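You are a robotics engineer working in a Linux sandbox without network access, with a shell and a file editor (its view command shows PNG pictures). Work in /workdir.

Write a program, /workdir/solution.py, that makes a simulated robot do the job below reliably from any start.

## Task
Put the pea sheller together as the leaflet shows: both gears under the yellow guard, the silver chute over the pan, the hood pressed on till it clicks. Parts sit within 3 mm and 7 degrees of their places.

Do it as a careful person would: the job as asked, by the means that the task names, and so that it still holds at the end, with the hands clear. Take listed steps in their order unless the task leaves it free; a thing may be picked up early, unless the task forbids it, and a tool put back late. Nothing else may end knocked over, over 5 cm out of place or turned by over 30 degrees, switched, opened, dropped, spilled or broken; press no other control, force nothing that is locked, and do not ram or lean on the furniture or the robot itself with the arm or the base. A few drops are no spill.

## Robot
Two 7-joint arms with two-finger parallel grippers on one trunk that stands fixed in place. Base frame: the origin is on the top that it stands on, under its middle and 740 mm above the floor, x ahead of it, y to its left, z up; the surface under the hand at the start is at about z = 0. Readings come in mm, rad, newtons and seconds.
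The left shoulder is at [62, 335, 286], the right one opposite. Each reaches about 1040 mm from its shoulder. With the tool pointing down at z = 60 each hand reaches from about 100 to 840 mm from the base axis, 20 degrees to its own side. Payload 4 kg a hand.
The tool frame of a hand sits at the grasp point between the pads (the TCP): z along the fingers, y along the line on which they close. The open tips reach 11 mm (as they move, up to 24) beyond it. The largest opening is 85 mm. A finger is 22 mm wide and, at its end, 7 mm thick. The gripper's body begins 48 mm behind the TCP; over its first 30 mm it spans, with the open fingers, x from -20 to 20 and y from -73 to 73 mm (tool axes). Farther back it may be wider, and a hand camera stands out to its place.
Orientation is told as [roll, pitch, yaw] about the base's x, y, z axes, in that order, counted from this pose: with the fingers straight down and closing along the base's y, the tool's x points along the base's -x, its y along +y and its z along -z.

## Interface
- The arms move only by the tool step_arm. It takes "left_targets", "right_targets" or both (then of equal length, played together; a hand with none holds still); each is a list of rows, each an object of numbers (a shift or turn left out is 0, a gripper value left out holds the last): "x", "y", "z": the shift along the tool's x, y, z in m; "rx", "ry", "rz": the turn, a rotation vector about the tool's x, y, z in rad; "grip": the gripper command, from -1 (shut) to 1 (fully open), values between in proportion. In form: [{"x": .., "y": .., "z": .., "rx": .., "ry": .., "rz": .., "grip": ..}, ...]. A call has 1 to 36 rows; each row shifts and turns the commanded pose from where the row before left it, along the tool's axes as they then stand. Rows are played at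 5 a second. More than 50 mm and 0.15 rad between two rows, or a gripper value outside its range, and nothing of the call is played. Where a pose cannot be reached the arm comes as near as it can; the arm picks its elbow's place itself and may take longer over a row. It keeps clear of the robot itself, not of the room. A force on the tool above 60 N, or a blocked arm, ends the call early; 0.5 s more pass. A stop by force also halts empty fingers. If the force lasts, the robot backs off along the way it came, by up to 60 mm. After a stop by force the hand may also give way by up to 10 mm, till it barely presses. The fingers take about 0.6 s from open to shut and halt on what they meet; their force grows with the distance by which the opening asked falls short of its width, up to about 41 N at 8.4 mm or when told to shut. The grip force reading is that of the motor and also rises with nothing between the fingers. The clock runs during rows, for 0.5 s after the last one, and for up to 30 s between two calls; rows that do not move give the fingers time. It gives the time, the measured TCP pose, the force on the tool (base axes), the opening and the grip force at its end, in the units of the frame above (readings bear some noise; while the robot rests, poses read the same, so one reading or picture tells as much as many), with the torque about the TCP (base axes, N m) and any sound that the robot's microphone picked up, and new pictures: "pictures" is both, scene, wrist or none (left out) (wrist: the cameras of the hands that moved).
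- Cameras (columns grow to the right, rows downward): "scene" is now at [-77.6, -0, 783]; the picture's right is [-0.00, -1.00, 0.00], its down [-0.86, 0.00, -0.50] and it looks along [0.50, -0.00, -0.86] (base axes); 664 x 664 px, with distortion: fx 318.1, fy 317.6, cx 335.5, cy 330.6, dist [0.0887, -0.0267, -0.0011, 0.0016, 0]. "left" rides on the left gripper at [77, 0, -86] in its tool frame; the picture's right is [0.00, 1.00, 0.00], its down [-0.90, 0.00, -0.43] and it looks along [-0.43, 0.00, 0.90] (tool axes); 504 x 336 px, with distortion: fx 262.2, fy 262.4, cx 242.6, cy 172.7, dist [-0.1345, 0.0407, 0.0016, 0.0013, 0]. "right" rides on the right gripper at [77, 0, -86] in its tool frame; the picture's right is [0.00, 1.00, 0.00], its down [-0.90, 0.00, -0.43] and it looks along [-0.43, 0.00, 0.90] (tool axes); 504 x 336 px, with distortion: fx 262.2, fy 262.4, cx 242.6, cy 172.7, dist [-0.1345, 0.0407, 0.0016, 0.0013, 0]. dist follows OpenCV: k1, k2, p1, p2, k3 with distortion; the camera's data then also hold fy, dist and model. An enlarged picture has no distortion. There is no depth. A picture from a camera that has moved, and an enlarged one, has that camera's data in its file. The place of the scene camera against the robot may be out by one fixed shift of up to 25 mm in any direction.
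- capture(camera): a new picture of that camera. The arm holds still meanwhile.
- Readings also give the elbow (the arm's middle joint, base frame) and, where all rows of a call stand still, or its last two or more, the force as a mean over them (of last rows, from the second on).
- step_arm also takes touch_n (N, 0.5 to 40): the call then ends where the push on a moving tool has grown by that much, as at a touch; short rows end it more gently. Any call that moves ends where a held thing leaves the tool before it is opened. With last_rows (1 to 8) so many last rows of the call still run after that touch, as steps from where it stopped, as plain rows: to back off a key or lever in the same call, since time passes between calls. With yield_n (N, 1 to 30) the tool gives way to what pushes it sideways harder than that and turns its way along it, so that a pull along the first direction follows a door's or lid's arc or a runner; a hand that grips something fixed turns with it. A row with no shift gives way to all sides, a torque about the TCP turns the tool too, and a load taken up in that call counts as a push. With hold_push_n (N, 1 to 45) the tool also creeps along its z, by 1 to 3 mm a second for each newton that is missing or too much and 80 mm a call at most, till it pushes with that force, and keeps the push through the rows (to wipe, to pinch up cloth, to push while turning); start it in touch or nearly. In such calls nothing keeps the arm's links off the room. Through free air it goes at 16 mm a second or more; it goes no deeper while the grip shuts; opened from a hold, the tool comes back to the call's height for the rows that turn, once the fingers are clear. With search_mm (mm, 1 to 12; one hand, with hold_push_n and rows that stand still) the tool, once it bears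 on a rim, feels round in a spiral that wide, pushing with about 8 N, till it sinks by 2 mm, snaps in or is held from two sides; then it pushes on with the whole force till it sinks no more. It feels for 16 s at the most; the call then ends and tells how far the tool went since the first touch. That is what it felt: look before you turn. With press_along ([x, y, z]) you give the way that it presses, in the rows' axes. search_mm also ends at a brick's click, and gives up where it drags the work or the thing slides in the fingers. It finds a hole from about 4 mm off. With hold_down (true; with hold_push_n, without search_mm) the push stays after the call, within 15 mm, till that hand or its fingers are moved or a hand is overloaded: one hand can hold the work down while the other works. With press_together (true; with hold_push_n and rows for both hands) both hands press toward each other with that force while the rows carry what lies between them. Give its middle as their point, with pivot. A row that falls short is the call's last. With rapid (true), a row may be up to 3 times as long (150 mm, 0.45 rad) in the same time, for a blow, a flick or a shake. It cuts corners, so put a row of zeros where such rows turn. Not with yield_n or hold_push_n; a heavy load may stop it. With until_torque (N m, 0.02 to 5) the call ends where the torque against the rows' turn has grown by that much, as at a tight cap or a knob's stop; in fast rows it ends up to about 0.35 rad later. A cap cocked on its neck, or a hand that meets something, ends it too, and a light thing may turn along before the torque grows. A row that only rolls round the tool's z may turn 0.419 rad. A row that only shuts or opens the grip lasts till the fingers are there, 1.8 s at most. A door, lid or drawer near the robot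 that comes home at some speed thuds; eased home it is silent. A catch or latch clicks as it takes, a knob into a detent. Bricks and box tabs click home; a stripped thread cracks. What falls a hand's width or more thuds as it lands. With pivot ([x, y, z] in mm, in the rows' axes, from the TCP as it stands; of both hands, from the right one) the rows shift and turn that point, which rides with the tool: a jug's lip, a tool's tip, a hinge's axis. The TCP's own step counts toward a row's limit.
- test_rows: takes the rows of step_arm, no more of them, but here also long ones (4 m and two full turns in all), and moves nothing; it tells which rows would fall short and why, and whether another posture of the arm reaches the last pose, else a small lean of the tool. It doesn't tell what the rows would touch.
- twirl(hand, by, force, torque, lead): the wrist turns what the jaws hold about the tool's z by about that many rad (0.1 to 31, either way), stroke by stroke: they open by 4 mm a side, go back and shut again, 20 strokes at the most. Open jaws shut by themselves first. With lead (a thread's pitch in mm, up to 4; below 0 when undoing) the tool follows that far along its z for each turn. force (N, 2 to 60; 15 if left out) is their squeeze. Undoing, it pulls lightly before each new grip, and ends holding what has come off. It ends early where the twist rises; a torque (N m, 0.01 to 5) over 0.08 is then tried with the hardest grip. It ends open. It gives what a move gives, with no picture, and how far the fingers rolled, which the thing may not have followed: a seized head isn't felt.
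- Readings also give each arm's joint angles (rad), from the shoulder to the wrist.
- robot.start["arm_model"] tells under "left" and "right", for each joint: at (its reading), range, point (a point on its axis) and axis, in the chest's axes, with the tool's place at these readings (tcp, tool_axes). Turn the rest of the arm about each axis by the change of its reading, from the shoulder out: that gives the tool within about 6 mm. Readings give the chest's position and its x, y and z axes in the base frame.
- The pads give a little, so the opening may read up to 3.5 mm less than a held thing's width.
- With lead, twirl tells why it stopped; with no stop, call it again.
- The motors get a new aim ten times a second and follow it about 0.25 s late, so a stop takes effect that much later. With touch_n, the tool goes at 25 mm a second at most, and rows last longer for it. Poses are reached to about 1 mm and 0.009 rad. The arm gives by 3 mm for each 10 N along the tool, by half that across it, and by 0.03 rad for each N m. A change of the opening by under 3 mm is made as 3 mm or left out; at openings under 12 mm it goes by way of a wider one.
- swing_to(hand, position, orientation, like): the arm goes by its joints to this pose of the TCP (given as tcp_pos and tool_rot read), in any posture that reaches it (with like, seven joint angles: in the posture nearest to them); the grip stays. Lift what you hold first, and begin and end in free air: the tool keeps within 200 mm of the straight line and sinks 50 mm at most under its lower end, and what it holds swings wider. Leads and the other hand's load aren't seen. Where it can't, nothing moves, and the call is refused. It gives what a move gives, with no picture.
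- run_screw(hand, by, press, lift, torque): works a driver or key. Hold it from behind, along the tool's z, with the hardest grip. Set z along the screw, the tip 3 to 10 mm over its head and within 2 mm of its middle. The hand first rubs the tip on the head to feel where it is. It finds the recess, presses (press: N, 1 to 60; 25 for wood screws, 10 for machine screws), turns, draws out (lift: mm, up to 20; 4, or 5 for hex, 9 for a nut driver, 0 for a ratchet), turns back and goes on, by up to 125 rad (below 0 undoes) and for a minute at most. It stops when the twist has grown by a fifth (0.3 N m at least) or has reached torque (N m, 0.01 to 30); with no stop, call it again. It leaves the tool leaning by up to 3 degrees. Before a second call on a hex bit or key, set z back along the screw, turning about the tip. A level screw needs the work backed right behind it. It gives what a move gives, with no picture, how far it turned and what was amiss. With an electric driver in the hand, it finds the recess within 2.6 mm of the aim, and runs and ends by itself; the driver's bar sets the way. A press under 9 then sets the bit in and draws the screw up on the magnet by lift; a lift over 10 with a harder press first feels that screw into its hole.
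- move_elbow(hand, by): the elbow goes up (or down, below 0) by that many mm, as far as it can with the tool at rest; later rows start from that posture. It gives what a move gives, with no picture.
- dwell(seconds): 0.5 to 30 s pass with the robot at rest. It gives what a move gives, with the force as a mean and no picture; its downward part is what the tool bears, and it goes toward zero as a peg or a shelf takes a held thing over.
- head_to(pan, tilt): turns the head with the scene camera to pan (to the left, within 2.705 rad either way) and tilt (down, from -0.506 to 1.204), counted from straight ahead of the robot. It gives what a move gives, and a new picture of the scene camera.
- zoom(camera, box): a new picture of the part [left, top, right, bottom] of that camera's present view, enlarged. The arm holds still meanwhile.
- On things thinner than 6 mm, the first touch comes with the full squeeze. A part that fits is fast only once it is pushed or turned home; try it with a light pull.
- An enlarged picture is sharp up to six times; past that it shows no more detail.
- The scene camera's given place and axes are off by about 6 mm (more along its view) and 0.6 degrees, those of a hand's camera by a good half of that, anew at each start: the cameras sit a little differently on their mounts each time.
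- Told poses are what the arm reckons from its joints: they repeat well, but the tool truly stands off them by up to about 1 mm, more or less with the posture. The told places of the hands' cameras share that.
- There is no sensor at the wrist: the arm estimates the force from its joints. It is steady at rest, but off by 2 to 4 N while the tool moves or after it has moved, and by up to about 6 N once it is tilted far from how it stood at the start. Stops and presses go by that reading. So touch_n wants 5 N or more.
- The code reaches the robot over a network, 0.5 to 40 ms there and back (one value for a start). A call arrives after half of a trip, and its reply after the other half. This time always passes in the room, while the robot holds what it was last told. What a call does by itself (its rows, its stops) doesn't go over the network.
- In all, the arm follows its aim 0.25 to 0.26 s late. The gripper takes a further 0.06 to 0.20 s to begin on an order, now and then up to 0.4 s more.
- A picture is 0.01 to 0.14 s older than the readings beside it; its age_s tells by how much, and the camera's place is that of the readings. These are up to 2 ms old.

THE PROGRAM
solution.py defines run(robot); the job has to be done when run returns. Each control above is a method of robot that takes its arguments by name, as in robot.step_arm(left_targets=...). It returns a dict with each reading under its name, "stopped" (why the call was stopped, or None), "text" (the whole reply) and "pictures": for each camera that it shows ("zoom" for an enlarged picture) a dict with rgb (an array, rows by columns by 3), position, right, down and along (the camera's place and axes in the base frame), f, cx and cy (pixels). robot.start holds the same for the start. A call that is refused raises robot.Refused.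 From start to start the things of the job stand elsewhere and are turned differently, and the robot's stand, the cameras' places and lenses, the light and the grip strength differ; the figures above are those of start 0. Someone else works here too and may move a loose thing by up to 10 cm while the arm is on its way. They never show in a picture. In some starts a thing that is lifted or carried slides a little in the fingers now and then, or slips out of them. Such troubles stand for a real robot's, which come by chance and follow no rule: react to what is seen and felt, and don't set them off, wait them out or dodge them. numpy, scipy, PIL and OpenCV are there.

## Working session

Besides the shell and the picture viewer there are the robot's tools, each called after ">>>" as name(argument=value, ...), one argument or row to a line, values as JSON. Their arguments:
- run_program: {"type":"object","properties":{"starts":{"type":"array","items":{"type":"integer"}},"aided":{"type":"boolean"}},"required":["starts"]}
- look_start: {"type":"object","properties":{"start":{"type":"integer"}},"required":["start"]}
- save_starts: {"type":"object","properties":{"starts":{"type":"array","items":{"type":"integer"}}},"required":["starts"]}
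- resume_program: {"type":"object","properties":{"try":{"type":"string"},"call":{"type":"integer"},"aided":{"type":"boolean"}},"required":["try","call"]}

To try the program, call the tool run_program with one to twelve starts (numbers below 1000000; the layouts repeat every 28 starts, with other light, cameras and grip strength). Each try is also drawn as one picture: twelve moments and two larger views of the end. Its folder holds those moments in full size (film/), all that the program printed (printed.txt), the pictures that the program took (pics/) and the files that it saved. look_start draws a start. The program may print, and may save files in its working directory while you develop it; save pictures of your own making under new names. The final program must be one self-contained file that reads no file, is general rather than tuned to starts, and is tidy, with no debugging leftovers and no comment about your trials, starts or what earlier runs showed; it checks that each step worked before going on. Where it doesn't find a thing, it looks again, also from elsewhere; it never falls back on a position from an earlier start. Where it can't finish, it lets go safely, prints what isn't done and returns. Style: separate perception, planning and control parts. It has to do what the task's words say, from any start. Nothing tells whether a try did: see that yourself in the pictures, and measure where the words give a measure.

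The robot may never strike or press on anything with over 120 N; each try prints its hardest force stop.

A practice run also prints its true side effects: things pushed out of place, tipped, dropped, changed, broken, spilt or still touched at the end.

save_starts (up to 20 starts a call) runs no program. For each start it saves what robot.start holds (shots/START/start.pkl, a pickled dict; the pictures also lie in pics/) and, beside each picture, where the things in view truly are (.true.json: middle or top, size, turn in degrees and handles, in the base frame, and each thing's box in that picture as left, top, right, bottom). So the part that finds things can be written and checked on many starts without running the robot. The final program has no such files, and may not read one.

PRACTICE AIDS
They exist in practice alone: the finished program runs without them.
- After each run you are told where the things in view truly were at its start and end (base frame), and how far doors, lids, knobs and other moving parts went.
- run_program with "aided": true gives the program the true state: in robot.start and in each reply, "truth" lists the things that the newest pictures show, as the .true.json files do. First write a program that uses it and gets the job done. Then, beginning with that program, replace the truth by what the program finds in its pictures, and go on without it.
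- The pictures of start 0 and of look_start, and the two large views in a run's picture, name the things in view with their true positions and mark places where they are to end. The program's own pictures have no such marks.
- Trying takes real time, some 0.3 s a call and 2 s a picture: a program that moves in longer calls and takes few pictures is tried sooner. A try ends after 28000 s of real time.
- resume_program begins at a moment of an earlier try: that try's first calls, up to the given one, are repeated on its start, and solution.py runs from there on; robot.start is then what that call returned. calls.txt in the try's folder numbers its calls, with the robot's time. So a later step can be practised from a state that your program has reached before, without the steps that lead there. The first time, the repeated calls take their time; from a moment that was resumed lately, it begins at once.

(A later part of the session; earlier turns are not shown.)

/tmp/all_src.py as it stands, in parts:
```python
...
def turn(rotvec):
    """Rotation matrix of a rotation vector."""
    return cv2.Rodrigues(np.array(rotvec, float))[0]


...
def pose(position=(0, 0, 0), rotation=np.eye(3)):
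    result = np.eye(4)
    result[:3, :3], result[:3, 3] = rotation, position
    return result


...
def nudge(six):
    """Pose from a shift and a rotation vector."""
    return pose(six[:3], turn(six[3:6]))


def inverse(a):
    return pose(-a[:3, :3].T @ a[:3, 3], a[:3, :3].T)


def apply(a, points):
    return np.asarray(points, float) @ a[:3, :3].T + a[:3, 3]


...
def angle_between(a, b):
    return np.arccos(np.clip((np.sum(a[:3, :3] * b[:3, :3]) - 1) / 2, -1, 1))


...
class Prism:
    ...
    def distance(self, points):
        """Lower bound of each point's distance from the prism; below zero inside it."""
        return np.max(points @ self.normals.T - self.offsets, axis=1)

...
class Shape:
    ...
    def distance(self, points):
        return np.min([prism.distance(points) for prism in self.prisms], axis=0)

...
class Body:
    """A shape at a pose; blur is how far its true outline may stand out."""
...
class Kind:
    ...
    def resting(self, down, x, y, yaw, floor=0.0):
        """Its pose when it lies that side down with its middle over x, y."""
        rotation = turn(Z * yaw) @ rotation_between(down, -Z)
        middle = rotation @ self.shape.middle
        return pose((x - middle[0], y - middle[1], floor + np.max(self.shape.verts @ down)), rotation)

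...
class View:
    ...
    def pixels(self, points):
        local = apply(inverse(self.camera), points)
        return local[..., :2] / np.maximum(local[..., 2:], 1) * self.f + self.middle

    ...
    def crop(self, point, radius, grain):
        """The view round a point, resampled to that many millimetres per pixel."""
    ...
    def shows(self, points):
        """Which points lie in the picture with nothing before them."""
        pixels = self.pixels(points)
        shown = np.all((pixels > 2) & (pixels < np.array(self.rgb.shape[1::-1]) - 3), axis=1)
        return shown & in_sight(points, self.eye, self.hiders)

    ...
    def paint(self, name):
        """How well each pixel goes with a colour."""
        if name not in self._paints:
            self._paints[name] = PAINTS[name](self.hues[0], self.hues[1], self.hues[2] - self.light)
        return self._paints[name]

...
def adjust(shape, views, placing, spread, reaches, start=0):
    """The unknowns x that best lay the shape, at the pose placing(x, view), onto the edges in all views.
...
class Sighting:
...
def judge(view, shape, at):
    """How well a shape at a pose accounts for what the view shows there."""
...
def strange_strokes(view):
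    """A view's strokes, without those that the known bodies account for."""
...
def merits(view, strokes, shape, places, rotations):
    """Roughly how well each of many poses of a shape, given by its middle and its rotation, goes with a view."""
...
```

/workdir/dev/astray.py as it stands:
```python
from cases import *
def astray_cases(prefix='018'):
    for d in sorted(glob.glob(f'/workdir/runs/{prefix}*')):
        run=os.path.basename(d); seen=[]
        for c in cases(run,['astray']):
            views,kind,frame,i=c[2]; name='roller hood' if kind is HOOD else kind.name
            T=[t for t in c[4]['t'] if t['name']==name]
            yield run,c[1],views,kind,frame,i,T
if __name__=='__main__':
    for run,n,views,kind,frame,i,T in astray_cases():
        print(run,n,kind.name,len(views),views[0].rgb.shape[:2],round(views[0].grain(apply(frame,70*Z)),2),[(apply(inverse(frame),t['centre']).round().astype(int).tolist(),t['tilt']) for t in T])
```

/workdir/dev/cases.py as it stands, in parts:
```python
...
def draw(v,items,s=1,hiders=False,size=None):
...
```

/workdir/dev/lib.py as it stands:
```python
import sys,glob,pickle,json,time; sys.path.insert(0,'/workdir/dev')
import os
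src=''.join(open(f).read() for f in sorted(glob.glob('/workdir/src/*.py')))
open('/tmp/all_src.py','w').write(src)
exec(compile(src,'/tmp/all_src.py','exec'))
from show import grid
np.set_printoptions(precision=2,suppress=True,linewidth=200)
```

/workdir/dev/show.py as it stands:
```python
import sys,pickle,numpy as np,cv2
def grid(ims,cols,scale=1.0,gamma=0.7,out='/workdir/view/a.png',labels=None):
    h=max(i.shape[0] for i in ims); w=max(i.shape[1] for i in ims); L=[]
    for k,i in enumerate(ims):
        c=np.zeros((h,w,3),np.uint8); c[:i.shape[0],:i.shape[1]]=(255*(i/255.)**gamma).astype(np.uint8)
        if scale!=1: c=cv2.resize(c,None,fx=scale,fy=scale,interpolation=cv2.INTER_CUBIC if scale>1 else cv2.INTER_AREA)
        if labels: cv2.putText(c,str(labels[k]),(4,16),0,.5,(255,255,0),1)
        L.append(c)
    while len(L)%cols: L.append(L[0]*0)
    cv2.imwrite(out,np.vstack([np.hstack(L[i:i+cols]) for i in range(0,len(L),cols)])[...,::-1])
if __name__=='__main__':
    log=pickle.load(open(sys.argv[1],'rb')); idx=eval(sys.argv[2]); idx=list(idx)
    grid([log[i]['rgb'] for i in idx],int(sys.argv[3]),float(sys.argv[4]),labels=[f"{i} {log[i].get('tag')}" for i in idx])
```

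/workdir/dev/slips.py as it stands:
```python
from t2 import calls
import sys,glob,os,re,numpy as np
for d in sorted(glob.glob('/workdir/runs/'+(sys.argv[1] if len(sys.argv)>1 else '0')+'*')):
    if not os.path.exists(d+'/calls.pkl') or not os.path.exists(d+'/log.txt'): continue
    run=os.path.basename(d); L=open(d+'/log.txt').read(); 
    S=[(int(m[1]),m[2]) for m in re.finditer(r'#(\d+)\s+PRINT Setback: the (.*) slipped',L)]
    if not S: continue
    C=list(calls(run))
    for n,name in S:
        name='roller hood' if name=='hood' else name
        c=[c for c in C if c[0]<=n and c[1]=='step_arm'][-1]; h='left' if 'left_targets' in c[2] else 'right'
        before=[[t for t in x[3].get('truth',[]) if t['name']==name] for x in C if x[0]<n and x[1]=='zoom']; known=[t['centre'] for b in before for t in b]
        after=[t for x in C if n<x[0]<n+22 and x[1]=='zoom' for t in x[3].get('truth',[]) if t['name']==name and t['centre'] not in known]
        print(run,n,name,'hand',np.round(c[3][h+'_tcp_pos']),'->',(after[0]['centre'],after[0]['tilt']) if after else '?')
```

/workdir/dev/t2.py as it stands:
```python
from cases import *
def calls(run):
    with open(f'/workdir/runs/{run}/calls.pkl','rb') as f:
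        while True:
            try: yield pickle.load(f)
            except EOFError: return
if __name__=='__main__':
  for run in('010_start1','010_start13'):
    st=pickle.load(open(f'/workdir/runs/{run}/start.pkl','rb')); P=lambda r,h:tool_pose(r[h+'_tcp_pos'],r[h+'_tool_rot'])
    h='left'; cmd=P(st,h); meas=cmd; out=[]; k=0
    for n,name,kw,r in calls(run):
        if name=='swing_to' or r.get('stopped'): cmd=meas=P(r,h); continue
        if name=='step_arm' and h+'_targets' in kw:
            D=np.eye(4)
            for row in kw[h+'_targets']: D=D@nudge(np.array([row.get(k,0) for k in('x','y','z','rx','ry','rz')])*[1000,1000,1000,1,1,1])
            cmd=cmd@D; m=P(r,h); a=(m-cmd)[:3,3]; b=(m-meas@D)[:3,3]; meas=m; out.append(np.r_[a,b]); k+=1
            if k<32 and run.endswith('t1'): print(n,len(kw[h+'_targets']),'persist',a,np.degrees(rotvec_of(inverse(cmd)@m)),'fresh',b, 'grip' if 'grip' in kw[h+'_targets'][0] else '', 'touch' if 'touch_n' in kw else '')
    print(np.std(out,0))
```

```bash
cd /workdir/dev; export OMP_NUM_THREADS=1 OPENBLAS_NUM_THREADS=1; cat collect.py; python astray.py | awk '{$5="";$6="";$7="";print NR-1, $0}' | cut -c1-150; python slips.py 01 | tail -50 | cut -c1-170
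```

```text
def _collect():
    fit = Job.fit; state = {}
    def f(j, step):
        spy = j.rig.robot; i = STEPS.index(step)
        if not state:
            rng = state['rng'] = np.random.default_rng(int(abs(sum(spy.start['left_tcp_pos'])) * 10))
            state['k'] = int(rng.choice([0, 1, 1, 1, 2, 3, 4, 6, 7, 9, 10])); state['n'] = 0
        rng = state['rng']
        if i < state['k']: return fit(j, step)
        if state['n'] >= 5: return
        try:
            t = j.approach(lambda th: j.planner.transfer(step, th), j.bench.known(step.kind))
            if not t: return
            j.pick(t); arm = t.arm; state['n'] += 1
            seat = j.bench.seat(step); r = rng.choice([0, 12, 35, 70]); a = rng.uniform(0, 7)
            tool = arm.tool if t.laying else t.target @ inverse(arm.load.grip)
            low = apply(tool @ arm.load.grip, step.kind.shape.verts)[:, 2].min()
            goal = pose(np.r_[seat[:2, 3] + r * np.array([np.cos(a), np.sin(a)]), tool[2, 3] - low + 166], tool[:3, :3] @ turn(rng.normal(0, .05, 3)))
            j.mover.go(arm, goal); j.rig.set_jaws(arm, 85); arm.load = None
            j.rig.travel(arm, [shifted(arm.tool, 50 * Z)])
            views = list(j.scout.circle(arm, j.bench.frame, fine=True))
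            spy.case('astray', spy.n, [views, step.kind, j.bench.frame.pose, i], None, {'t': spy.truth})
            spy.say('PRINT', 'CASE', step.kind.name, len(views), spy.near(step.kind, seat))
        except Setback as e:
            spy.say('PRINT', e)
            for arm in j.arms:
                if arm.load: j.rig.set_jaws(arm, 85); arm.load = None
    Job.fit = f
_collect()
0 018_start1 97 bronze bearing    0.41 [([-46, 0, 146], 21), ([-257, 2, 6], 0)]
1 018_start1 136 bronze bearing    0.41 [([-46, 0, 146], 21), ([111, 175, 7], 0)]
2 018_start1 183 nylon bearing    0.41 [([-9, 32, 28], 90), ([135, -124, 13], 0)]
3 018_start1 221 nylon bearing    0.41 [([-17, 100, 10], 90), ([-2, 67, 28], 90)]
4 018_start1 260 plain roller    0.41 [([52, 211, 16], 90)]
5 018_start14 118 crank roller    0.43 [([20, 2, 65], 0)]
6 018_start14 155 nylon bearing    0.42 [([-100, 150, 13], 0), ([91, 171, 10], 90)]
7 018_start14 193 nylon bearing    0.42 [([-13, -86, 37], 90), ([91, 171, 10], 90)]
8 018_start14 230 plain roller    0.42 [([-5, 8, 114], 75)]
9 018_start14 267 pressure block    0.42 [([-375, 36, 11], 0), ([13, -74, 37], 90)]
10 018_start2 263 feed chute    0.42 [([156, -97, 28], 25)]
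11 018_start2 300 gear guard    0.42 [([-75, -80, 56], 0)]
12 018_start2 341 hood 4    [([21, 34, 143], 40)]
13 018_start20 127 bronze bearing    0.4 [([-295, -245, 8], 0), ([-156, -74, 7], 0)]
14 018_start20 184 bronze bearing    0.41 [([20, 30, 28], 90), ([-156, -74, 7], 0)]
15 018_start20 220 crank roller    0.41 [([51, 2, 124], 21)]
16 018_start20 257 nylon bearing    0.41 [([120, -164, 13], 0), ([-562, 128, 13], 0)]
17 018_start20 297 nylon bearing    0.37 [([46, -1, 99], 0), ([-562, 128, 13], 0)]
18 018_start22 299 plain roller    0.42 [([-5, -1, 133], 49)]
19 018_start22 338 pressure block    0.42 [([-37, 157, 10], 0), ([-62, 2, 147], 102)]
20 018_start22 377 pressure block    0.42 [([-603, -354, -729], 90), ([-62, 2, 147], 102)]
21 018_start22 417 hull chute    0.42 [([189, 21, 33], 39)]
22 018_start22 454 feed chute    0.42 [([122, -207, 29], 112)]
23 018_start34 78 pea pan    0.43 [([3, 31, 35], 0)]
24 018_start34 116 bronze bearing    0.43 [([-319, -15, 7], 0), ([-72, 59, 25], 0)]
25 018_start34 154 bronze bearing    0.43 [([127, 94, 10], 90), ([-72, 59, 25], 0)]
26 018_start34 191 crank roller    0.43 [([27, 55, 34], 29)]
27 018_start34 230 nylon bearing    0.42 [([-306, -177, 13], 0), ([-70, -6, 86], 90)]
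28 018_start47 97 bronze bearing    0.43 [([-219, -149, 7], 0), ([-174, -26, 10], 90)]
29 018_start47 136 bronze bearing    0.42 [([262, 105, 10], 90), ([-174, -26, 10], 90)]
30 018_start47 177 nylon bearing    0.42 [([-10, 5, 31], 0), ([-336, -172, 13], 0)]
31 018_start47 215 nylon bearing    0.42 [([-10, 5, 31], 0), ([160, -72, 10], 90)]
32 018_start47 252 plain roller    0.42 [([8, 7, 90], 150)]
33 018_start57 97 bronze bearing    0.41 [([-99, 124, 7], 0), ([-259, 3, 7], 0)]
34 018_start57 135 bronze bearing    0.41 [([-99, 124, 7], 0), ([-19, 64, 25], 0)]
35 018_start57 172 crank roller    0.41 [([79, 122, 12], 73)]
36 018_start57 209 nylon bearing    0.42 [([-348, -44, 10], 90), ([134, -125, 12], 0)]
37 018_start57 247 nylon bearing    0.42 []
38 018_start61 168 nylon bearing    0.42 [([11, 147, 13], 0), ([-266, -78, 13], 0)]
39 018_start61 205 nylon bearing    0.42 [([11, 147, 13], 0), ([318, -60, 10], 90)]
40 018_start61 242 plain roller    0.42 [([17, -1, 149], 117)]
41 018_start61 281 pressure block    0.42 [([78, 191, 10], 0), ([-216, -20, 10], 180)]
42 018_start61 320 pressure block    0.42 []
43 018_start66 78 pea pan    0.42 [([64, -161, 39], 90)]
44 018_start66 115 bronze bearing    0.42 [([-165, 99, 7], 0), ([-3, -1, 28], 90)]
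45 018_start66 154 bronze bearing    0.42 []
46 018_start66 193 crank roller    0.43 []
47 018_start66 234 nylon bearing    0.43 []
48 018_start7 95 bronze bearing    0.42 [([-162, 32, 7], 0), ([-129, 34, 10], 90)]
49 018_start7 142 crank roller    0.38 [([12, -48, 43], 58)]
50 018_start7 194 plain roller    0.42 [([-145, -253, 13], 154)]
51 018_start7 231 pressure block    0.42 [([-46, 0, 96], 0), ([-304, 68, 10], 0)]
52 018_start7 268 pressure block    0.42 [([-46, 0, 96], 0), ([46, 1, 148], 36)]
53 018_start73 176 nylon bearing    0.42 [([-140, -198, 13], 0), ([-268, -84, 10], 90)]
54 018_start73 215 nylon bearing    0.42 []
55 018_start73 252 plain roller    0.42 []
56 018_start73 289 pressure block    0.42 []
015_start71 86 bronze bearing hand [436. -33. 199.] -> ([392.0, -41.0, 25.0], 0)
015_start71 156 bronze bearing hand [317. -40.  53.] -> ([314.0, -37.0, 7.0], 0)
015_start71 295 plain roller hand [672. 100. 200.] -> ([689.0, 106.0, 13.0], 21)
015_start73 69 bronze bearing hand [462. 116. 199.] -> ([465.0, 118.0, 7.0], 0)
015_start78 71 bronze bearing hand [310.  49. 197.] -> ([324.0, 100.0, 10.0], 90)
016_start28 88 bronze bearing hand [ 220. -317.  200.] -> ([268.0, -362.0, 7.0], 0)
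016_start28 268 feed chute hand [309. 132. 208.] -> ([317.0, 148.0, 23.0], 0)
016_start30 70 bronze bearing hand [393. -29. 198.] -> ([194.0, -75.0, 7.0], 0)
016_start30 260 feed chute hand [150. -26. 199.] -> ([130.0, -33.0, 23.0], 0)
016_start31 87 bronze bearing hand [537. -30. 199.] -> ([494.0, -6.0, 33.0], 90)
016_start42 107 crank roller hand [ 805. -215.  202.] -> ([792.0, -222.0, 11.0], 86)
016_start42 322 roller hood hand [860.  29. 198.] -> ([862.0, 26.0, 16.0], 0)
016_start42 339 roller hood hand [574. -11. 215.] -> ([622.0, 12.0, 41.0], 81)
016_start53 87 bronze bearing hand [358.  91. 199.] -> ([330.0, 74.0, 10.0], 90)
017_start34 70 bronze bearing hand [444. -30. 200.] -> ([513.0, 98.0, 7.0], 0)
017_start34 91 bronze bearing hand [444. -27. 200.] -> ([422.0, -29.0, 83.0], 33)
017_start39 129 nylon bearing hand [443. -29. 200.] -> ([483.0, -108.0, 32.0], 90)
017_start43 214 pressure block hand [445. -30. 205.] -> ?
017_start43 236 pressure block hand [ 209. -324.  205.] -> ([210.0, -324.0, 10.0], 180)
017_start43 254 pressure block hand [444. -30. 206.] -> ([422.0, -224.0, 10.0], 180)
017_start43 290 pressure block hand [443. -11. 205.] -> ([381.0, 112.0, 15.0], 90)
017_start43 320 pressure block hand [445. -27. 196.] -> ([444.0, -31.0, 148.0], 147)
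017_start45 68 bronze bearing hand [461. 123.  54.] -> ([461.0, 124.0, 7.0], 0)
017_start45 152 crank roller hand [526. 137. 182.] -> ([540.0, 184.0, 11.0], 86)
017_start45 243 pressure block hand [444. -30. 195.] -> ([444.0, -31.0, 148.0], 37)
017_start45 483 pressure block hand [445. -30. 205.] -> ?
017_start45 725 pressure block hand [444. -19. 195.] -> ([808.0, 171.0, 10.0], 90)
017_start46 285 gear guard hand [418. -30. 246.] -> ([238.0, 30.0, 12.0], 90)
017_start47 51 pea pan hand [ 638. -235.   60.] -> ([637.0, -234.0, 17.0], 0)
017_start47 123 bronze bearing hand [ 402. -105.  199.] -> ([350.0, -134.0, 7.0], 0)
017_start50 163 plain roller hand [512. -77. 201.] -> ([1316.0, -691.0, -727.0], 142)
017_start54 143 nylon bearing hand [442. -30. 212.] -> ([518.0, 86.0, 13.0], 0)
017_start54 207 nylon bearing hand [492. -14. 211.] -> ([134.0, 2.0, 15.0], 90)
017_start54 324 pressure block hand [372. -38. 205.] -> ([296.0, -29.0, 10.0], 0)
017_start54 346 pressure block hand [445. -30. 194.] -> ([575.0, -344.0, 10.0], 180)
017_start55 267 gear guard hand [421. -29. 230.] -> ([420.0, -25.0, 122.0], 29)
017_start57 141 nylon bearing hand [436. -28. 200.] -> ([463.0, 34.0, 33.0], 90)
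017_start57 188 nylon bearing hand [437. -28. 211.] -> ([484.0, 181.0, 10.0], 90)
017_start57 273 pressure block hand [344. -31. 195.] -> ([344.0, -30.0, 137.0], 0)
017_start57 294 pressure block hand [337. -54. 206.] -> ([310.0, -80.0, 28.0], 90)
017_start61 89 bronze bearing hand [537. -29. 199.] -> ?
017_start61 119 bronze bearing hand [527.  40. 202.] -> ([525.0, 29.0, 25.0], 180)
017_start61 193 crank roller hand [490. -28. 182.] -> ([505.0, -34.0, 78.0], 3)
018_start22 107 crank roller hand [ 729. -150.  202.] -> ([740.0, -175.0, 11.0], 86)
018_start22 162 nylon bearing hand [312. -23. 209.] -> ([201.0, 7.0, 15.0], 90)
018_start22 206 nylon bearing hand [330.   9. 211.] -> ([276.0, 52.0, 10.0], 90)
018_start73 82 bronze bearing hand [ 348. -336.   52.] -> ([349.0, -337.0, 7.0], 0)
019_start110 179 plain roller hand [764. 106. 136.] -> ([780.0, 116.0, 13.0], 34)
019_start90 302 gear guard hand [247. -82. 245.] -> ([173.0, -298.0, 12.0], 90)
019_start99 293 gear guard hand [ 402. -153.  246.] -> ([775.0, -339.0, 12.0], 90)
```

```bash
cd /workdir; export OMP_NUM_THREADS=1 OPENBLAS_NUM_THREADS=1; cat > dev/try_astray.py <<'E'
from astray import *
from lib import *
DBG={}
def judged(views,shape,at):
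    seen=[judge(v,shape,at) for v in views]; w=np.array([s.shown for s in seen])+1e-3
    return Sighting(at,float(np.dot([s.score for s in seen],w)/max(w.sum(),1.2)),w.mean())
def fitted(views,shape,guess,reach):
    pivot=pose(apply(guess,shape.middle)); rest=inverse(pivot)@guess
    x=adjust(shape,views,lambda x,_:pivot@nudge(x)@rest,(5,5,5,.2,.2,.2),np.geomspace(reach,1,5))
    return judged(views,shape,pivot@nudge(x)@rest)
def best_apart(places,merit,cell,each,most):
    order=np.argsort(-merit); cells=np.unique(np.round(places[order]/cell),axis=0,return_inverse=True)[1].ravel()
    by=np.argsort(cells,kind='stable'); rank=np.empty(len(by),int); rank[by]=np.arange(len(by))-np.searchsorted(cells[by],cells[by])
    return order[rank<each][:most]
def locate_astray(views,kind,centre,bodies,dbg=None):
    shape,rng=kind.shape,np.random.default_rng(0)
    size=np.linalg.norm(shape.verts-shape.middle,axis=1).max()
    places=centre+rng.uniform((-150,-150,-70),(150,150,110),(100000,3))
    room=np.min([places[:,2]]+[b.shape.distance(apply(inverse(b.pose),places)) for b in bodies],axis=0)
    places=places[(room>4)&(room<.8*size)]
    sight=np.array([.15+.85*v.shows(places) for v in views]); sight/=np.maximum(sight.sum(0),2)
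    for level,(grain,keep,noise,rounds) in enumerate(((size/16,1500,.3,3),(size/22,300,.18,4),(size/32,60,.08,5))):
        grain=min(grain,2.4*.75**level)
        patches=[v.crop(centre,170,grain) for v in views]; strokes=[strange_strokes(p) for p in patches]
        score=lambda P,R,W:sum(w*merits(p,s,shape,P,R) for p,s,w in zip(patches,strokes,W))
        if level==0:
            votes=0
            for p,s,w in zip(patches,strokes,sight):
                sig=.3*shape.radius/grain
                m=cv2.GaussianBlur(p.paint(shape.paint)*cv2.GaussianBlur(s.max(0).astype(np.float32),(0,0),sig),(0,0),sig)
                c,r=np.clip(p.pixels(places),0,len(m)-1).astype(int).T; votes=votes+w*m[r,c]
            o=best_apart(places,votes,size*.7,3,1500)
            if dbg is not None: print('n',len(places),'rank',[int(np.argmax(np.linalg.norm(places[o]-t,axis=1)<.4*size)) if (np.linalg.norm(places[o]-t,axis=1)<.4*size).any() else None for t in dbg],end=' ')
            o=np.repeat(o,30); places,sight=places[o],sight[:,o]
            rotations=Rotation.random(len(places),random_state=rng).as_matrix()
            flat=np.array([kind.resting(d,0,0,y)[:3,:3] for d in kind.downs for y in np.arange(48)*np.pi/24])
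            rotations[::2]=flat[rng.integers(len(flat),size=len(rotations[::2]))]
        merit=score(places,rotations,sight); o=best_apart(places,merit,size,keep//12,keep); places,rotations,merit,sight=places[o],rotations[o],merit[o],sight[:,o]
        keep=len(o); kids=min(60,9000//keep)
        for _ in range(rounds):
            amp=noise*rng.uniform(.2,1,(keep*kids,1))
            P=np.repeat(places,kids,0)+rng.normal(0,1,(keep*kids,3))*amp*size*.5
            R=Rotation.from_rotvec(rng.normal(0,1,(keep*kids,3))*amp).as_matrix()@np.repeat(rotations,kids,0)
            m=score(P,R,np.repeat(sight,kids,1)).reshape(keep,kids); b=m.argmax(1)+np.arange(keep)*kids; up=m.max(1)>merit
            places[up],rotations[up],merit[up]=P[b][up],R[b][up],m.max(1)[up]
    tried=[]
    for k in np.argsort(-merit):
        g=pose(places[k]-rotations[k]@shape.middle,rotations[k])
        if len(tried)<10 and all(min(angle_between(g@t,o) for t in kind.twins)>.3 or np.linalg.norm(apply(o,shape.middle)-places[k])>6 for o in tried): tried.append(g)
    seen=[fitted(views,shape,g,2.5) for g in tried]
    best=max(seen,key=score_of)
    flips=[best.pose@pose(shape.middle,turn(a*np.pi))@pose(-shape.middle) for a in (X,Y,Z)]
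    seen2=[fitted(views,shape,g,2.5) for g in flips]
    if dbg is not None: print('merit %.2f'%merit.max(),'best at',int(np.argmax([s.score for s in seen])),end=' ')
    return max(seen+seen2,key=score_of)
if __name__=='__main__':
    ims=[]; sel=eval(sys.argv[1])
    for k,(run,n,views,kind,frame,i,T) in enumerate(astray_cases()):
        if k not in sel: continue
        centre=apply(frame,72*Z); near=[t for t in T if np.abs(np.array(t['centre'])-centre)[:2].max()<150]
        t0=time.process_time(); print(k,run[9:],kind.name[:6],end=' ')
        s=locate_astray(views,kind,centre,views[0].hiders[1:],[np.array(t['centre']) for t in near]); c=apply(s.pose,kind.shape.centre); b=Body(kind.shape,s.pose)
        V=apply(s.pose,kind.shape.verts); bc=(V.min(0)+V.max(0))/2
        t=min(near,key=lambda t:np.linalg.norm(t['centre']-c)) if near else None
        print('-> %.2f shown %.2f'%(s.score,s.shown),'at',apply(inverse(frame),c).round(),'err',min(np.linalg.norm(c-t['centre']),np.linalg.norm(bc-t['centre'])).round(1) if t else None,'tilt %.0f'%np.degrees(np.arccos(s.pose[2,2])),t and t['tilt'],'%.0fs'%(time.process_time()-t0),flush=True)
        v=max(views,key=lambda v:judge(v,kind.shape,s.pose).shown); ims.append((k,s.pose,s.score,draw(v.crop(c,max(45,1.3*kind.shape.radius),.4),[(kind.shape,s.pose,f'{k} {s.score:.2f}')],size=220)))
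    pickle.dump(ims,open(f'/tmp/ims{sys.argv[2]}.pkl','wb'))
E
cd dev; (python try_astray.py "range(0,57,2)" a > /tmp/a.txt 2>&1 & python try_astray.py "range(1,57,2)" b > /tmp/b.txt 2>&1; wait); cat /tmp/a.txt /tmp/b.txt | sort -n | cut -c1-150
```

```text
0 1 bronze n 13310 rank [0] merit 0.65 best at 0 -> 0.76 shown 0.96 at [-46.  -1. 147.] err 1.3 tilt 21 21 12s
1 1 bronze n 13310 rank [0] merit 0.65 best at 0 -> 0.75 shown 0.95 at [-46.  -1. 146.] err 0.8 tilt 21 21 12s
2 1 nylon  n 16546 rank [70, None] merit 0.73 best at 1 -> 0.70 shown 0.82 at [-10.  32.  29.] err 1.4 tilt 90 90 11s
3 1 nylon  n 16433 rank [8, 163] merit 0.76 best at 0 -> 0.66 shown 1.00 at [-18. 100.  10.] err 0.7 tilt 90 90 11s
4 1 plain  n 66736 rank [] merit 0.34 best at 1 -> 0.27 shown 0.75 at [ 66. 188.  35.] err None tilt 81 None 9s
5 14 crank  n 88411 rank [0] merit 0.47 best at 3 -> 0.45 shown 0.66 at [-11. -11.  69.] err 33.6 tilt 29 0 10s
6 14 nylon  n 16890 rank [] merit 0.41 best at 1 -> 0.36 shown 0.31 at [ -14. -101.   17.] err None tilt 104 None 8s
7 14 nylon  n 16688 rank [4] merit 0.74 best at 0 -> 0.76 shown 0.95 at [-13. -86.  37.] err 0.5 tilt 89 90 10s
8 14 plain  n 67310 rank [3] merit 0.58 best at 0 -> 0.81 shown 0.89 at [ -4.   7. 115.] err 0.9 tilt 11 75 6s
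9 14 pressu n 14469 rank [11] merit 0.66 best at 0 -> 0.70 shown 0.96 at [ 13. -75.  37.] err 1.2 tilt 90 90 9s
10 2 feed c n 61072 rank [] merit 0.61 best at 0 -> 0.76 shown 0.60 at [156. -98.  28.] err None tilt 24 None 9s
11 2 gear g n 44004 rank [58] merit 0.68 best at 0 -> 0.81 shown 0.84 at [-75. -80.  56.] err 0.9 tilt 0 0 9s
12 2 hood n 61413 rank [0] merit 0.49 best at 5 -> 0.27 shown 0.63 at [ 25.  38. 113.] err 30.3 tilt 78 40 10s
13 20 bronze n 13050 rank [] merit 0.53 best at 0 -> 0.80 shown 0.61 at [-156.  -72.    7.] err None tilt 1 None 9s
14 20 bronze n 13050 rank [0] merit 0.82 best at 2 -> 0.85 shown 0.62 at [-156.  -72.    7.] err 204.5 tilt 0 90 10s
15 20 crank  n 88638 rank [0] merit 0.45 best at 0 -> 0.43 shown 0.90 at [ 53. -11. 127.] err 9.3 tilt 32 21 7s
16 20 nylon  n 16423 rank [] merit 0.43 best at 6 -> 0.32 shown 0.87 at [ 73. -91.  32.] err None tilt 85 None 10s
17 20 nylon  n 16354 rank [64] merit 0.42 best at 7 -> 0.36 shown 0.98 at [ 68. -93.  29.] err 117.9 tilt 109 0 8s
18 22 plain  n 67614 rank [0] merit 0.45 best at 0 -> 0.75 shown 0.94 at [ -5.   1. 134.] err 1.6 tilt 153 49 9s
19 22 pressu n 15341 rank [14] merit 0.57 best at 0 -> 0.76 shown 0.96 at [-63.   4. 147.] err 1.7 tilt 101 102 10s
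20 22 pressu n 15243 rank [None] merit 0.48 best at 0 -> 0.69 shown 0.93 at [-62.   3. 148.] err 1.8 tilt 100 102 10s
21 22 hull c n 56591 rank [] merit 0.44 best at 0 -> 0.27 shown 0.47 at [183.  23.  34.] err None tilt 95 None 8s
22 22 feed c n 57865 rank [] merit 0.50 best at 1 -> 0.39 shown 0.28 at [ 106. -176.   54.] err None tilt 107 None 8s
23 34 pea pa n 47608 rank [0] merit 0.71 best at 1 -> 0.84 shown 0.83 at [ 2. 31. 35.] err 0.7 tilt 1 0 10s
24 34 bronze n 12574 rank [0] merit 0.81 best at 2 -> 0.80 shown 0.95 at [-73.  59.  25.] err 1.1 tilt 0 0 10s
25 34 bronze n 12574 rank [19, 0] merit 0.79 best at 0 -> 0.78 shown 0.95 at [-73.  59.  26.] err 1.3 tilt 1 0 10s
26 34 crank  n 88265 rank [0] merit 0.60 best at 1 -> 0.50 shown 0.91 at [21. 55. 33.] err 5.4 tilt 19 29 9s
27 34 nylon  n 15840 rank [181] merit 0.53 best at 7 -> 0.41 shown 0.89 at [-85. 120.  17.] err 143.8 tilt 67 90 9s
28 47 bronze n 13347 rank [] merit 0.21 best at 3 -> 0.47 shown 0.28 at [51. 12. 74.] err None tilt 84 None 8s
29 47 bronze n 13347 rank [] merit 0.14 best at 4 -> 0.19 shown 0.40 at [-77.  33.  61.] err None tilt 94 None 10s
30 47 nylon  n 16761 rank [0] merit 0.74 best at 0 -> 0.79 shown 0.83 at [-10.   5.  31.] err 0.2 tilt 180 0 10s
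31 47 nylon  n 16761 rank [0] merit 0.75 best at 0 -> 0.78 shown 0.83 at [-10.   5.  31.] err 0.2 tilt 180 0 8s
32 47 plain  n 66555 rank [0] merit 0.67 best at 0 -> 0.80 shown 0.88 at [ 8.  7. 89.] err 1.2 tilt 7 150 8s
33 57 bronze n 13314 rank [0] merit 0.72 best at 1 -> 0.84 shown 0.55 at [-99. 125.   7.] err 0.9 tilt 0 0 10s
34 57 bronze n 13314 rank [6, 0] merit 0.85 best at 2 -> 0.83 shown 0.58 at [-99. 124.   7.] err 0.5 tilt 0 0 8s
35 57 crank  n 87978 rank [0] merit 0.66 best at 0 -> 0.71 shown 0.79 at [ 79. 123.  13.] err 1.0 tilt 72 73 10s
36 57 nylon  n 16537 rank [None] merit 0.51 best at 8 -> 0.41 shown 0.84 at [103.  93.  12.] err 220.0 tilt 102 0 8s
37 57 nylon  n 16440 rank [] merit 0.68 best at 1 -> 0.72 shown 0.89 at [ 3. 48. 32.] err None tilt 180 None 10s
38 61 nylon  n 18668 rank [0] merit 0.75 best at 0 -> 0.86 shown 1.00 at [ 12. 148.  13.] err 1.8 tilt 1 0 10s
39 61 nylon  n 18668 rank [0] merit 0.74 best at 0 -> 0.85 shown 1.00 at [ 12. 148.  13.] err 1.8 tilt 1 0 10s
40 61 plain  n 70400 rank [0] merit 0.56 best at 1 -> 0.81 shown 0.95 at [ 18.  -0. 149.] err 1.0 tilt 10 117 8s
41 61 pressu n 16405 rank [] merit 0.28 best at 5 -> 0.37 shown 0.78 at [-61.   7. 125.] err None tilt 88 None 8s
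42 61 pressu n 16405 rank [] merit 0.34 best at 2 -> 0.34 shown 1.00 at [ 14. 144.  11.] err None tilt 97 None 8s
43 66 pea pa n 49031 rank [] merit 0.61 best at 5 -> 0.66 shown 0.63 at [  65. -162.   38.] err None tilt 90 None 7s
44 66 bronze n 12899 rank [0] merit 0.80 best at 0 -> 0.69 shown 0.98 at [-3. -1. 28.] err 0.7 tilt 90 90 8s
45 66 bronze n 12868 rank [] merit 0.72 best at 1 -> 0.77 shown 0.68 at [155.  12.   8.] err None tilt 179 None 7s
46 66 crank  n 88876 rank [] merit 0.45 best at 5 -> 0.24 shown 0.78 at [ 17. -13.  71.] err None tilt 30 None 7s
47 66 nylon  n 16229 rank [] merit 0.43 best at 9 -> 0.32 shown 0.74 at [-71.  -7.  93.] err None tilt 73 None 8s
48 7 bronze n 13167 rank [0] merit 0.56 best at 4 -> 0.75 shown 0.68 at [-129.   35.   10.] err 1.2 tilt 90 90 8s
49 7 crank  n 88433 rank [0] merit 0.65 best at 1 -> 0.63 shown 0.66 at [-30. -64.  57.] err 47.5 tilt 94 58 7s
50 7 plain  n 66166 rank [] merit 0.69 best at 1 -> 0.70 shown 0.92 at [  1. -77.  56.] err None tilt 18 None 7s
51 7 pressu n 14219 rank [0] merit 0.39 best at 0 -> 0.52 shown 0.72 at [-47.   3.  98.] err 3.8 tilt 90 0 8s
52 7 pressu n 14219 rank [2, 1] merit 0.59 best at 2 -> 0.80 shown 0.57 at [-46.   1.  96.] err 0.5 tilt 0 0 8s
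53 73 nylon  n 17214 rank [] merit 0.48 best at 4 -> 0.35 shown 0.51 at [ -9. -39.  27.] err None tilt 78 None 8s
54 73 nylon  n 17214 rank [] merit 0.46 best at 3 -> 0.40 shown 0.31 at [ -17. -102.   19.] err None tilt 73 None 8s
55 73 plain  n 68754 rank [] merit 0.74 best at 2 -> 0.77 shown 0.94 at [67. 65. 31.] err None tilt 25 None 7s
56 73 pressu n 15056 rank [] merit 0.22 best at 3 -> 0.21 shown 0.98 at [ 5. 64. 27.] err None tilt 106 None 7s
```

```bash
cd /workdir/dev; export OMP_NUM_THREADS=1 OPENBLAS_NUM_THREADS=1; cat > t25.py <<'E'
from astray import *
ims=[]; sel=eval(sys.argv[1])
for k,(run,n,views,kind,frame,i,T) in enumerate(astray_cases()):
    if k not in sel: continue
    t=min(T,key=lambda t:np.linalg.norm(t['centre']-apply(frame,72*Z))); c=np.array(t['centre'],float)
    for v in views: ims.append(draw(v.crop(c,max(45,1.3*kind.shape.radius),.3),[],size=300))
grid(ims,4,1,gamma=1)
E
python t25.py "[12,17,27,51]"; ls ../view
```

```text
a.png
b.png
m0.png
m12.png
m18.png
m24.png
m6.png
```

View /workdir/view/a.png

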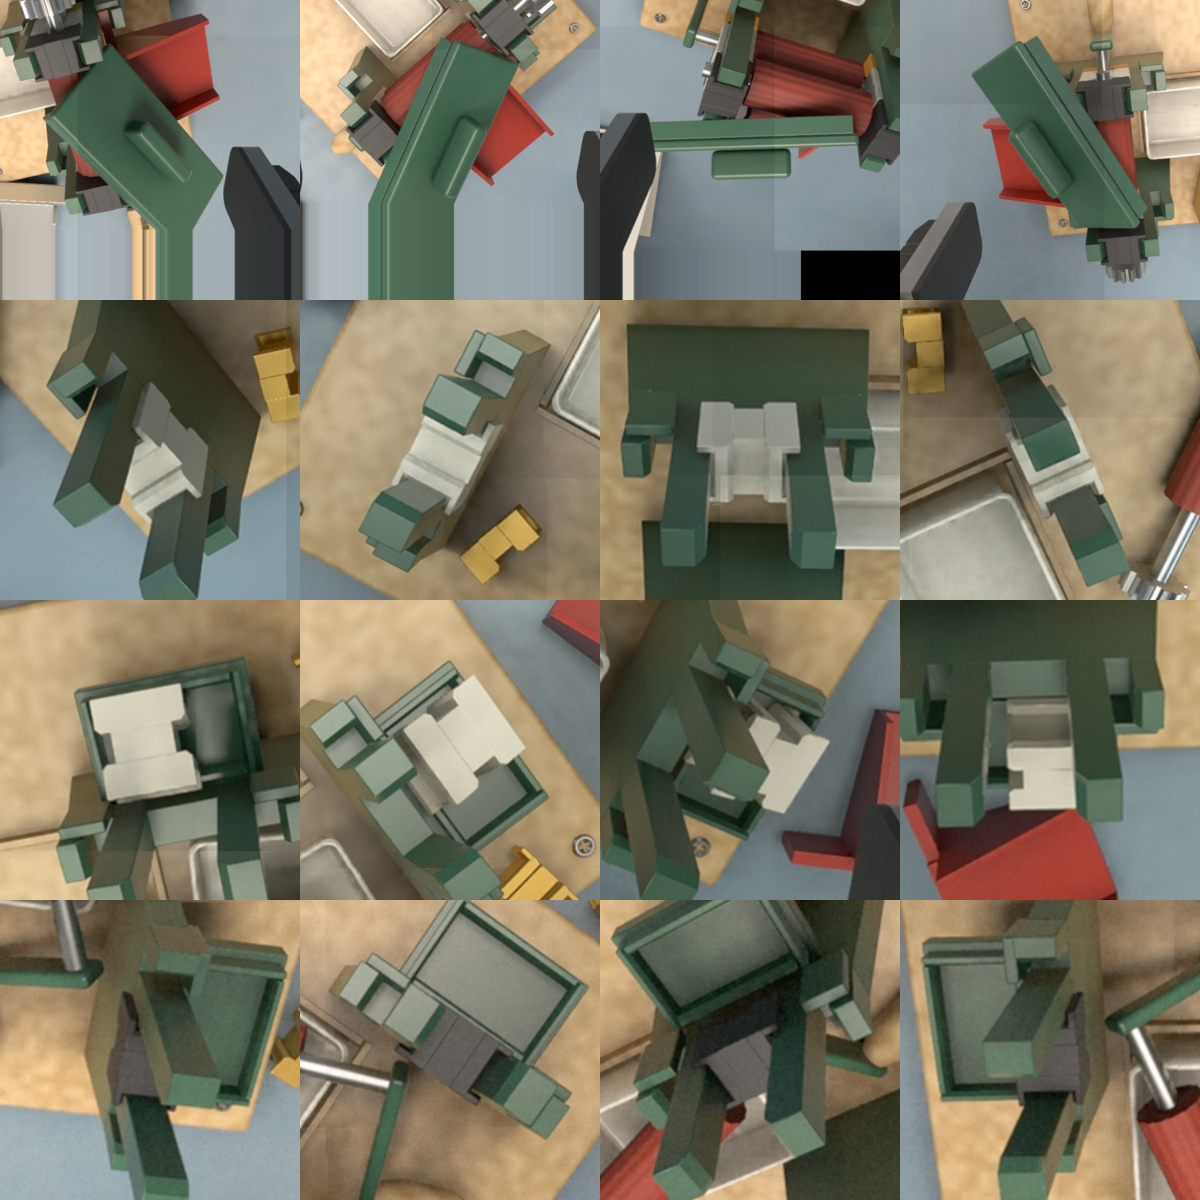

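```bash
cd /workdir/dev; export OMP_NUM_THREADS=1 OPENBLAS_NUM_THREADS=1; cat > t26.py <<'E'
from try_astray import *
sel=eval(sys.argv[1]); ims=[]
for k,(run,n,views,kind,frame,i,T) in enumerate(astray_cases()):
    if k not in sel: continue
    t=min(T,key=lambda t:np.linalg.norm(t['centre']-apply(frame,72*Z))); c=np.array(t['centre'],float); shape=kind.shape
    rng=np.random.default_rng(1); size=np.linalg.norm(shape.verts-shape.middle,axis=1).max()
    for level,g in enumerate((size/16,size/22,size/32)):
        grain=min(g,2.4*.75**level); patches=[v.crop(apply(frame,72*Z),170,grain) for v in views]; strokes=[strange_strokes(p) for p in patches]
        if level==0:
            R=Rotation.random(60000,random_state=rng).as_matrix(); P=c+rng.normal(0,1,(60000,3))
        m=np.array([merits(p,s,shape,P,R) for p,s in zip(patches,strokes)]); o=np.argsort(-m.mean(0))[:300]; P,R=P[o],R[o]
        print(k,level,m[:,o[0]],m[:,o[0]].mean().round(2),[bool(v.shows(c[None])[0]) for v in views])
    S=[fitted(views,shape,pose(P[j]-R[j]@shape.middle,R[j]),2.5) for j in range(0,40,4)]; s=max(S,key=score_of)
    print('  ',np.array([x.score for x in S]),[(round(judge(v,shape,s.pose).score,2),round(judge(v,shape,s.pose).shown,2)) for v in views])
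    for v in views: ims.append(draw(v.crop(c,max(35,1.3*kind.shape.radius),.25),[(shape,s.pose,'')],size=300))
grid(ims,4,1,gamma=1)
E
python t26.py "[17,27,51]"
```

```text
17 0 [0.29 0.37 0.53 0.26] 0.36 [True, True, True, False]
17 1 [0.37 0.46 0.54 0.23] 0.4 [True, True, True, False]
17 2 [0.41 0.48 0.48 0.26] 0.41 [True, True, True, False]
   [0.85 0.85 0.85 0.85 0.85 0.85 0.85 0.85 0.85 0.68] [(np.float64(0.93), np.float64(0.66)), (np.float64(0.84), np.float64(0.69)), (np.float64(0.77), np.float64(0.81)), (np.float64(0.89), np.float64(0.68))]
27 0 [0.6  0.52 0.33 0.4 ] 0.46 [True, True, False, True]
27 1 [0.46 0.6  0.38 0.32] 0.44 [True, True, False, True]
27 2 [0.43 0.57 0.32 0.24] 0.39 [True, True, False, True]
   [0.74 0.74 0.74 0.74 0.74 0.74 0.74 0.74 0.74 0.74] [(np.float64(0.74), np.float64(0.99)), (np.float64(0.81), np.float64(0.89)), (np.float64(0.7), np.float64(0.55)), (np.float64(0.66), np.float64(0.52))]
51 0 [0.22 0.39 0.29 0.26] 0.29 [False, True, True, False]
51 1 [0.23 0.44 0.27 0.31] 0.31 [False, True, True, False]
51 2 [0.25 0.43 0.32 0.29] 0.32 [False, True, True, False]
   [0.8  0.52 0.59 0.79 0.42 0.43 0.8  0.8  0.42 0.44] [(np.float64(0.81), np.float64(0.53)), (np.float64(0.84), np.float64(0.65)), (np.float64(0.8), np.float64(0.62)), (np.float64(0.75), np.float64(0.61))]
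```

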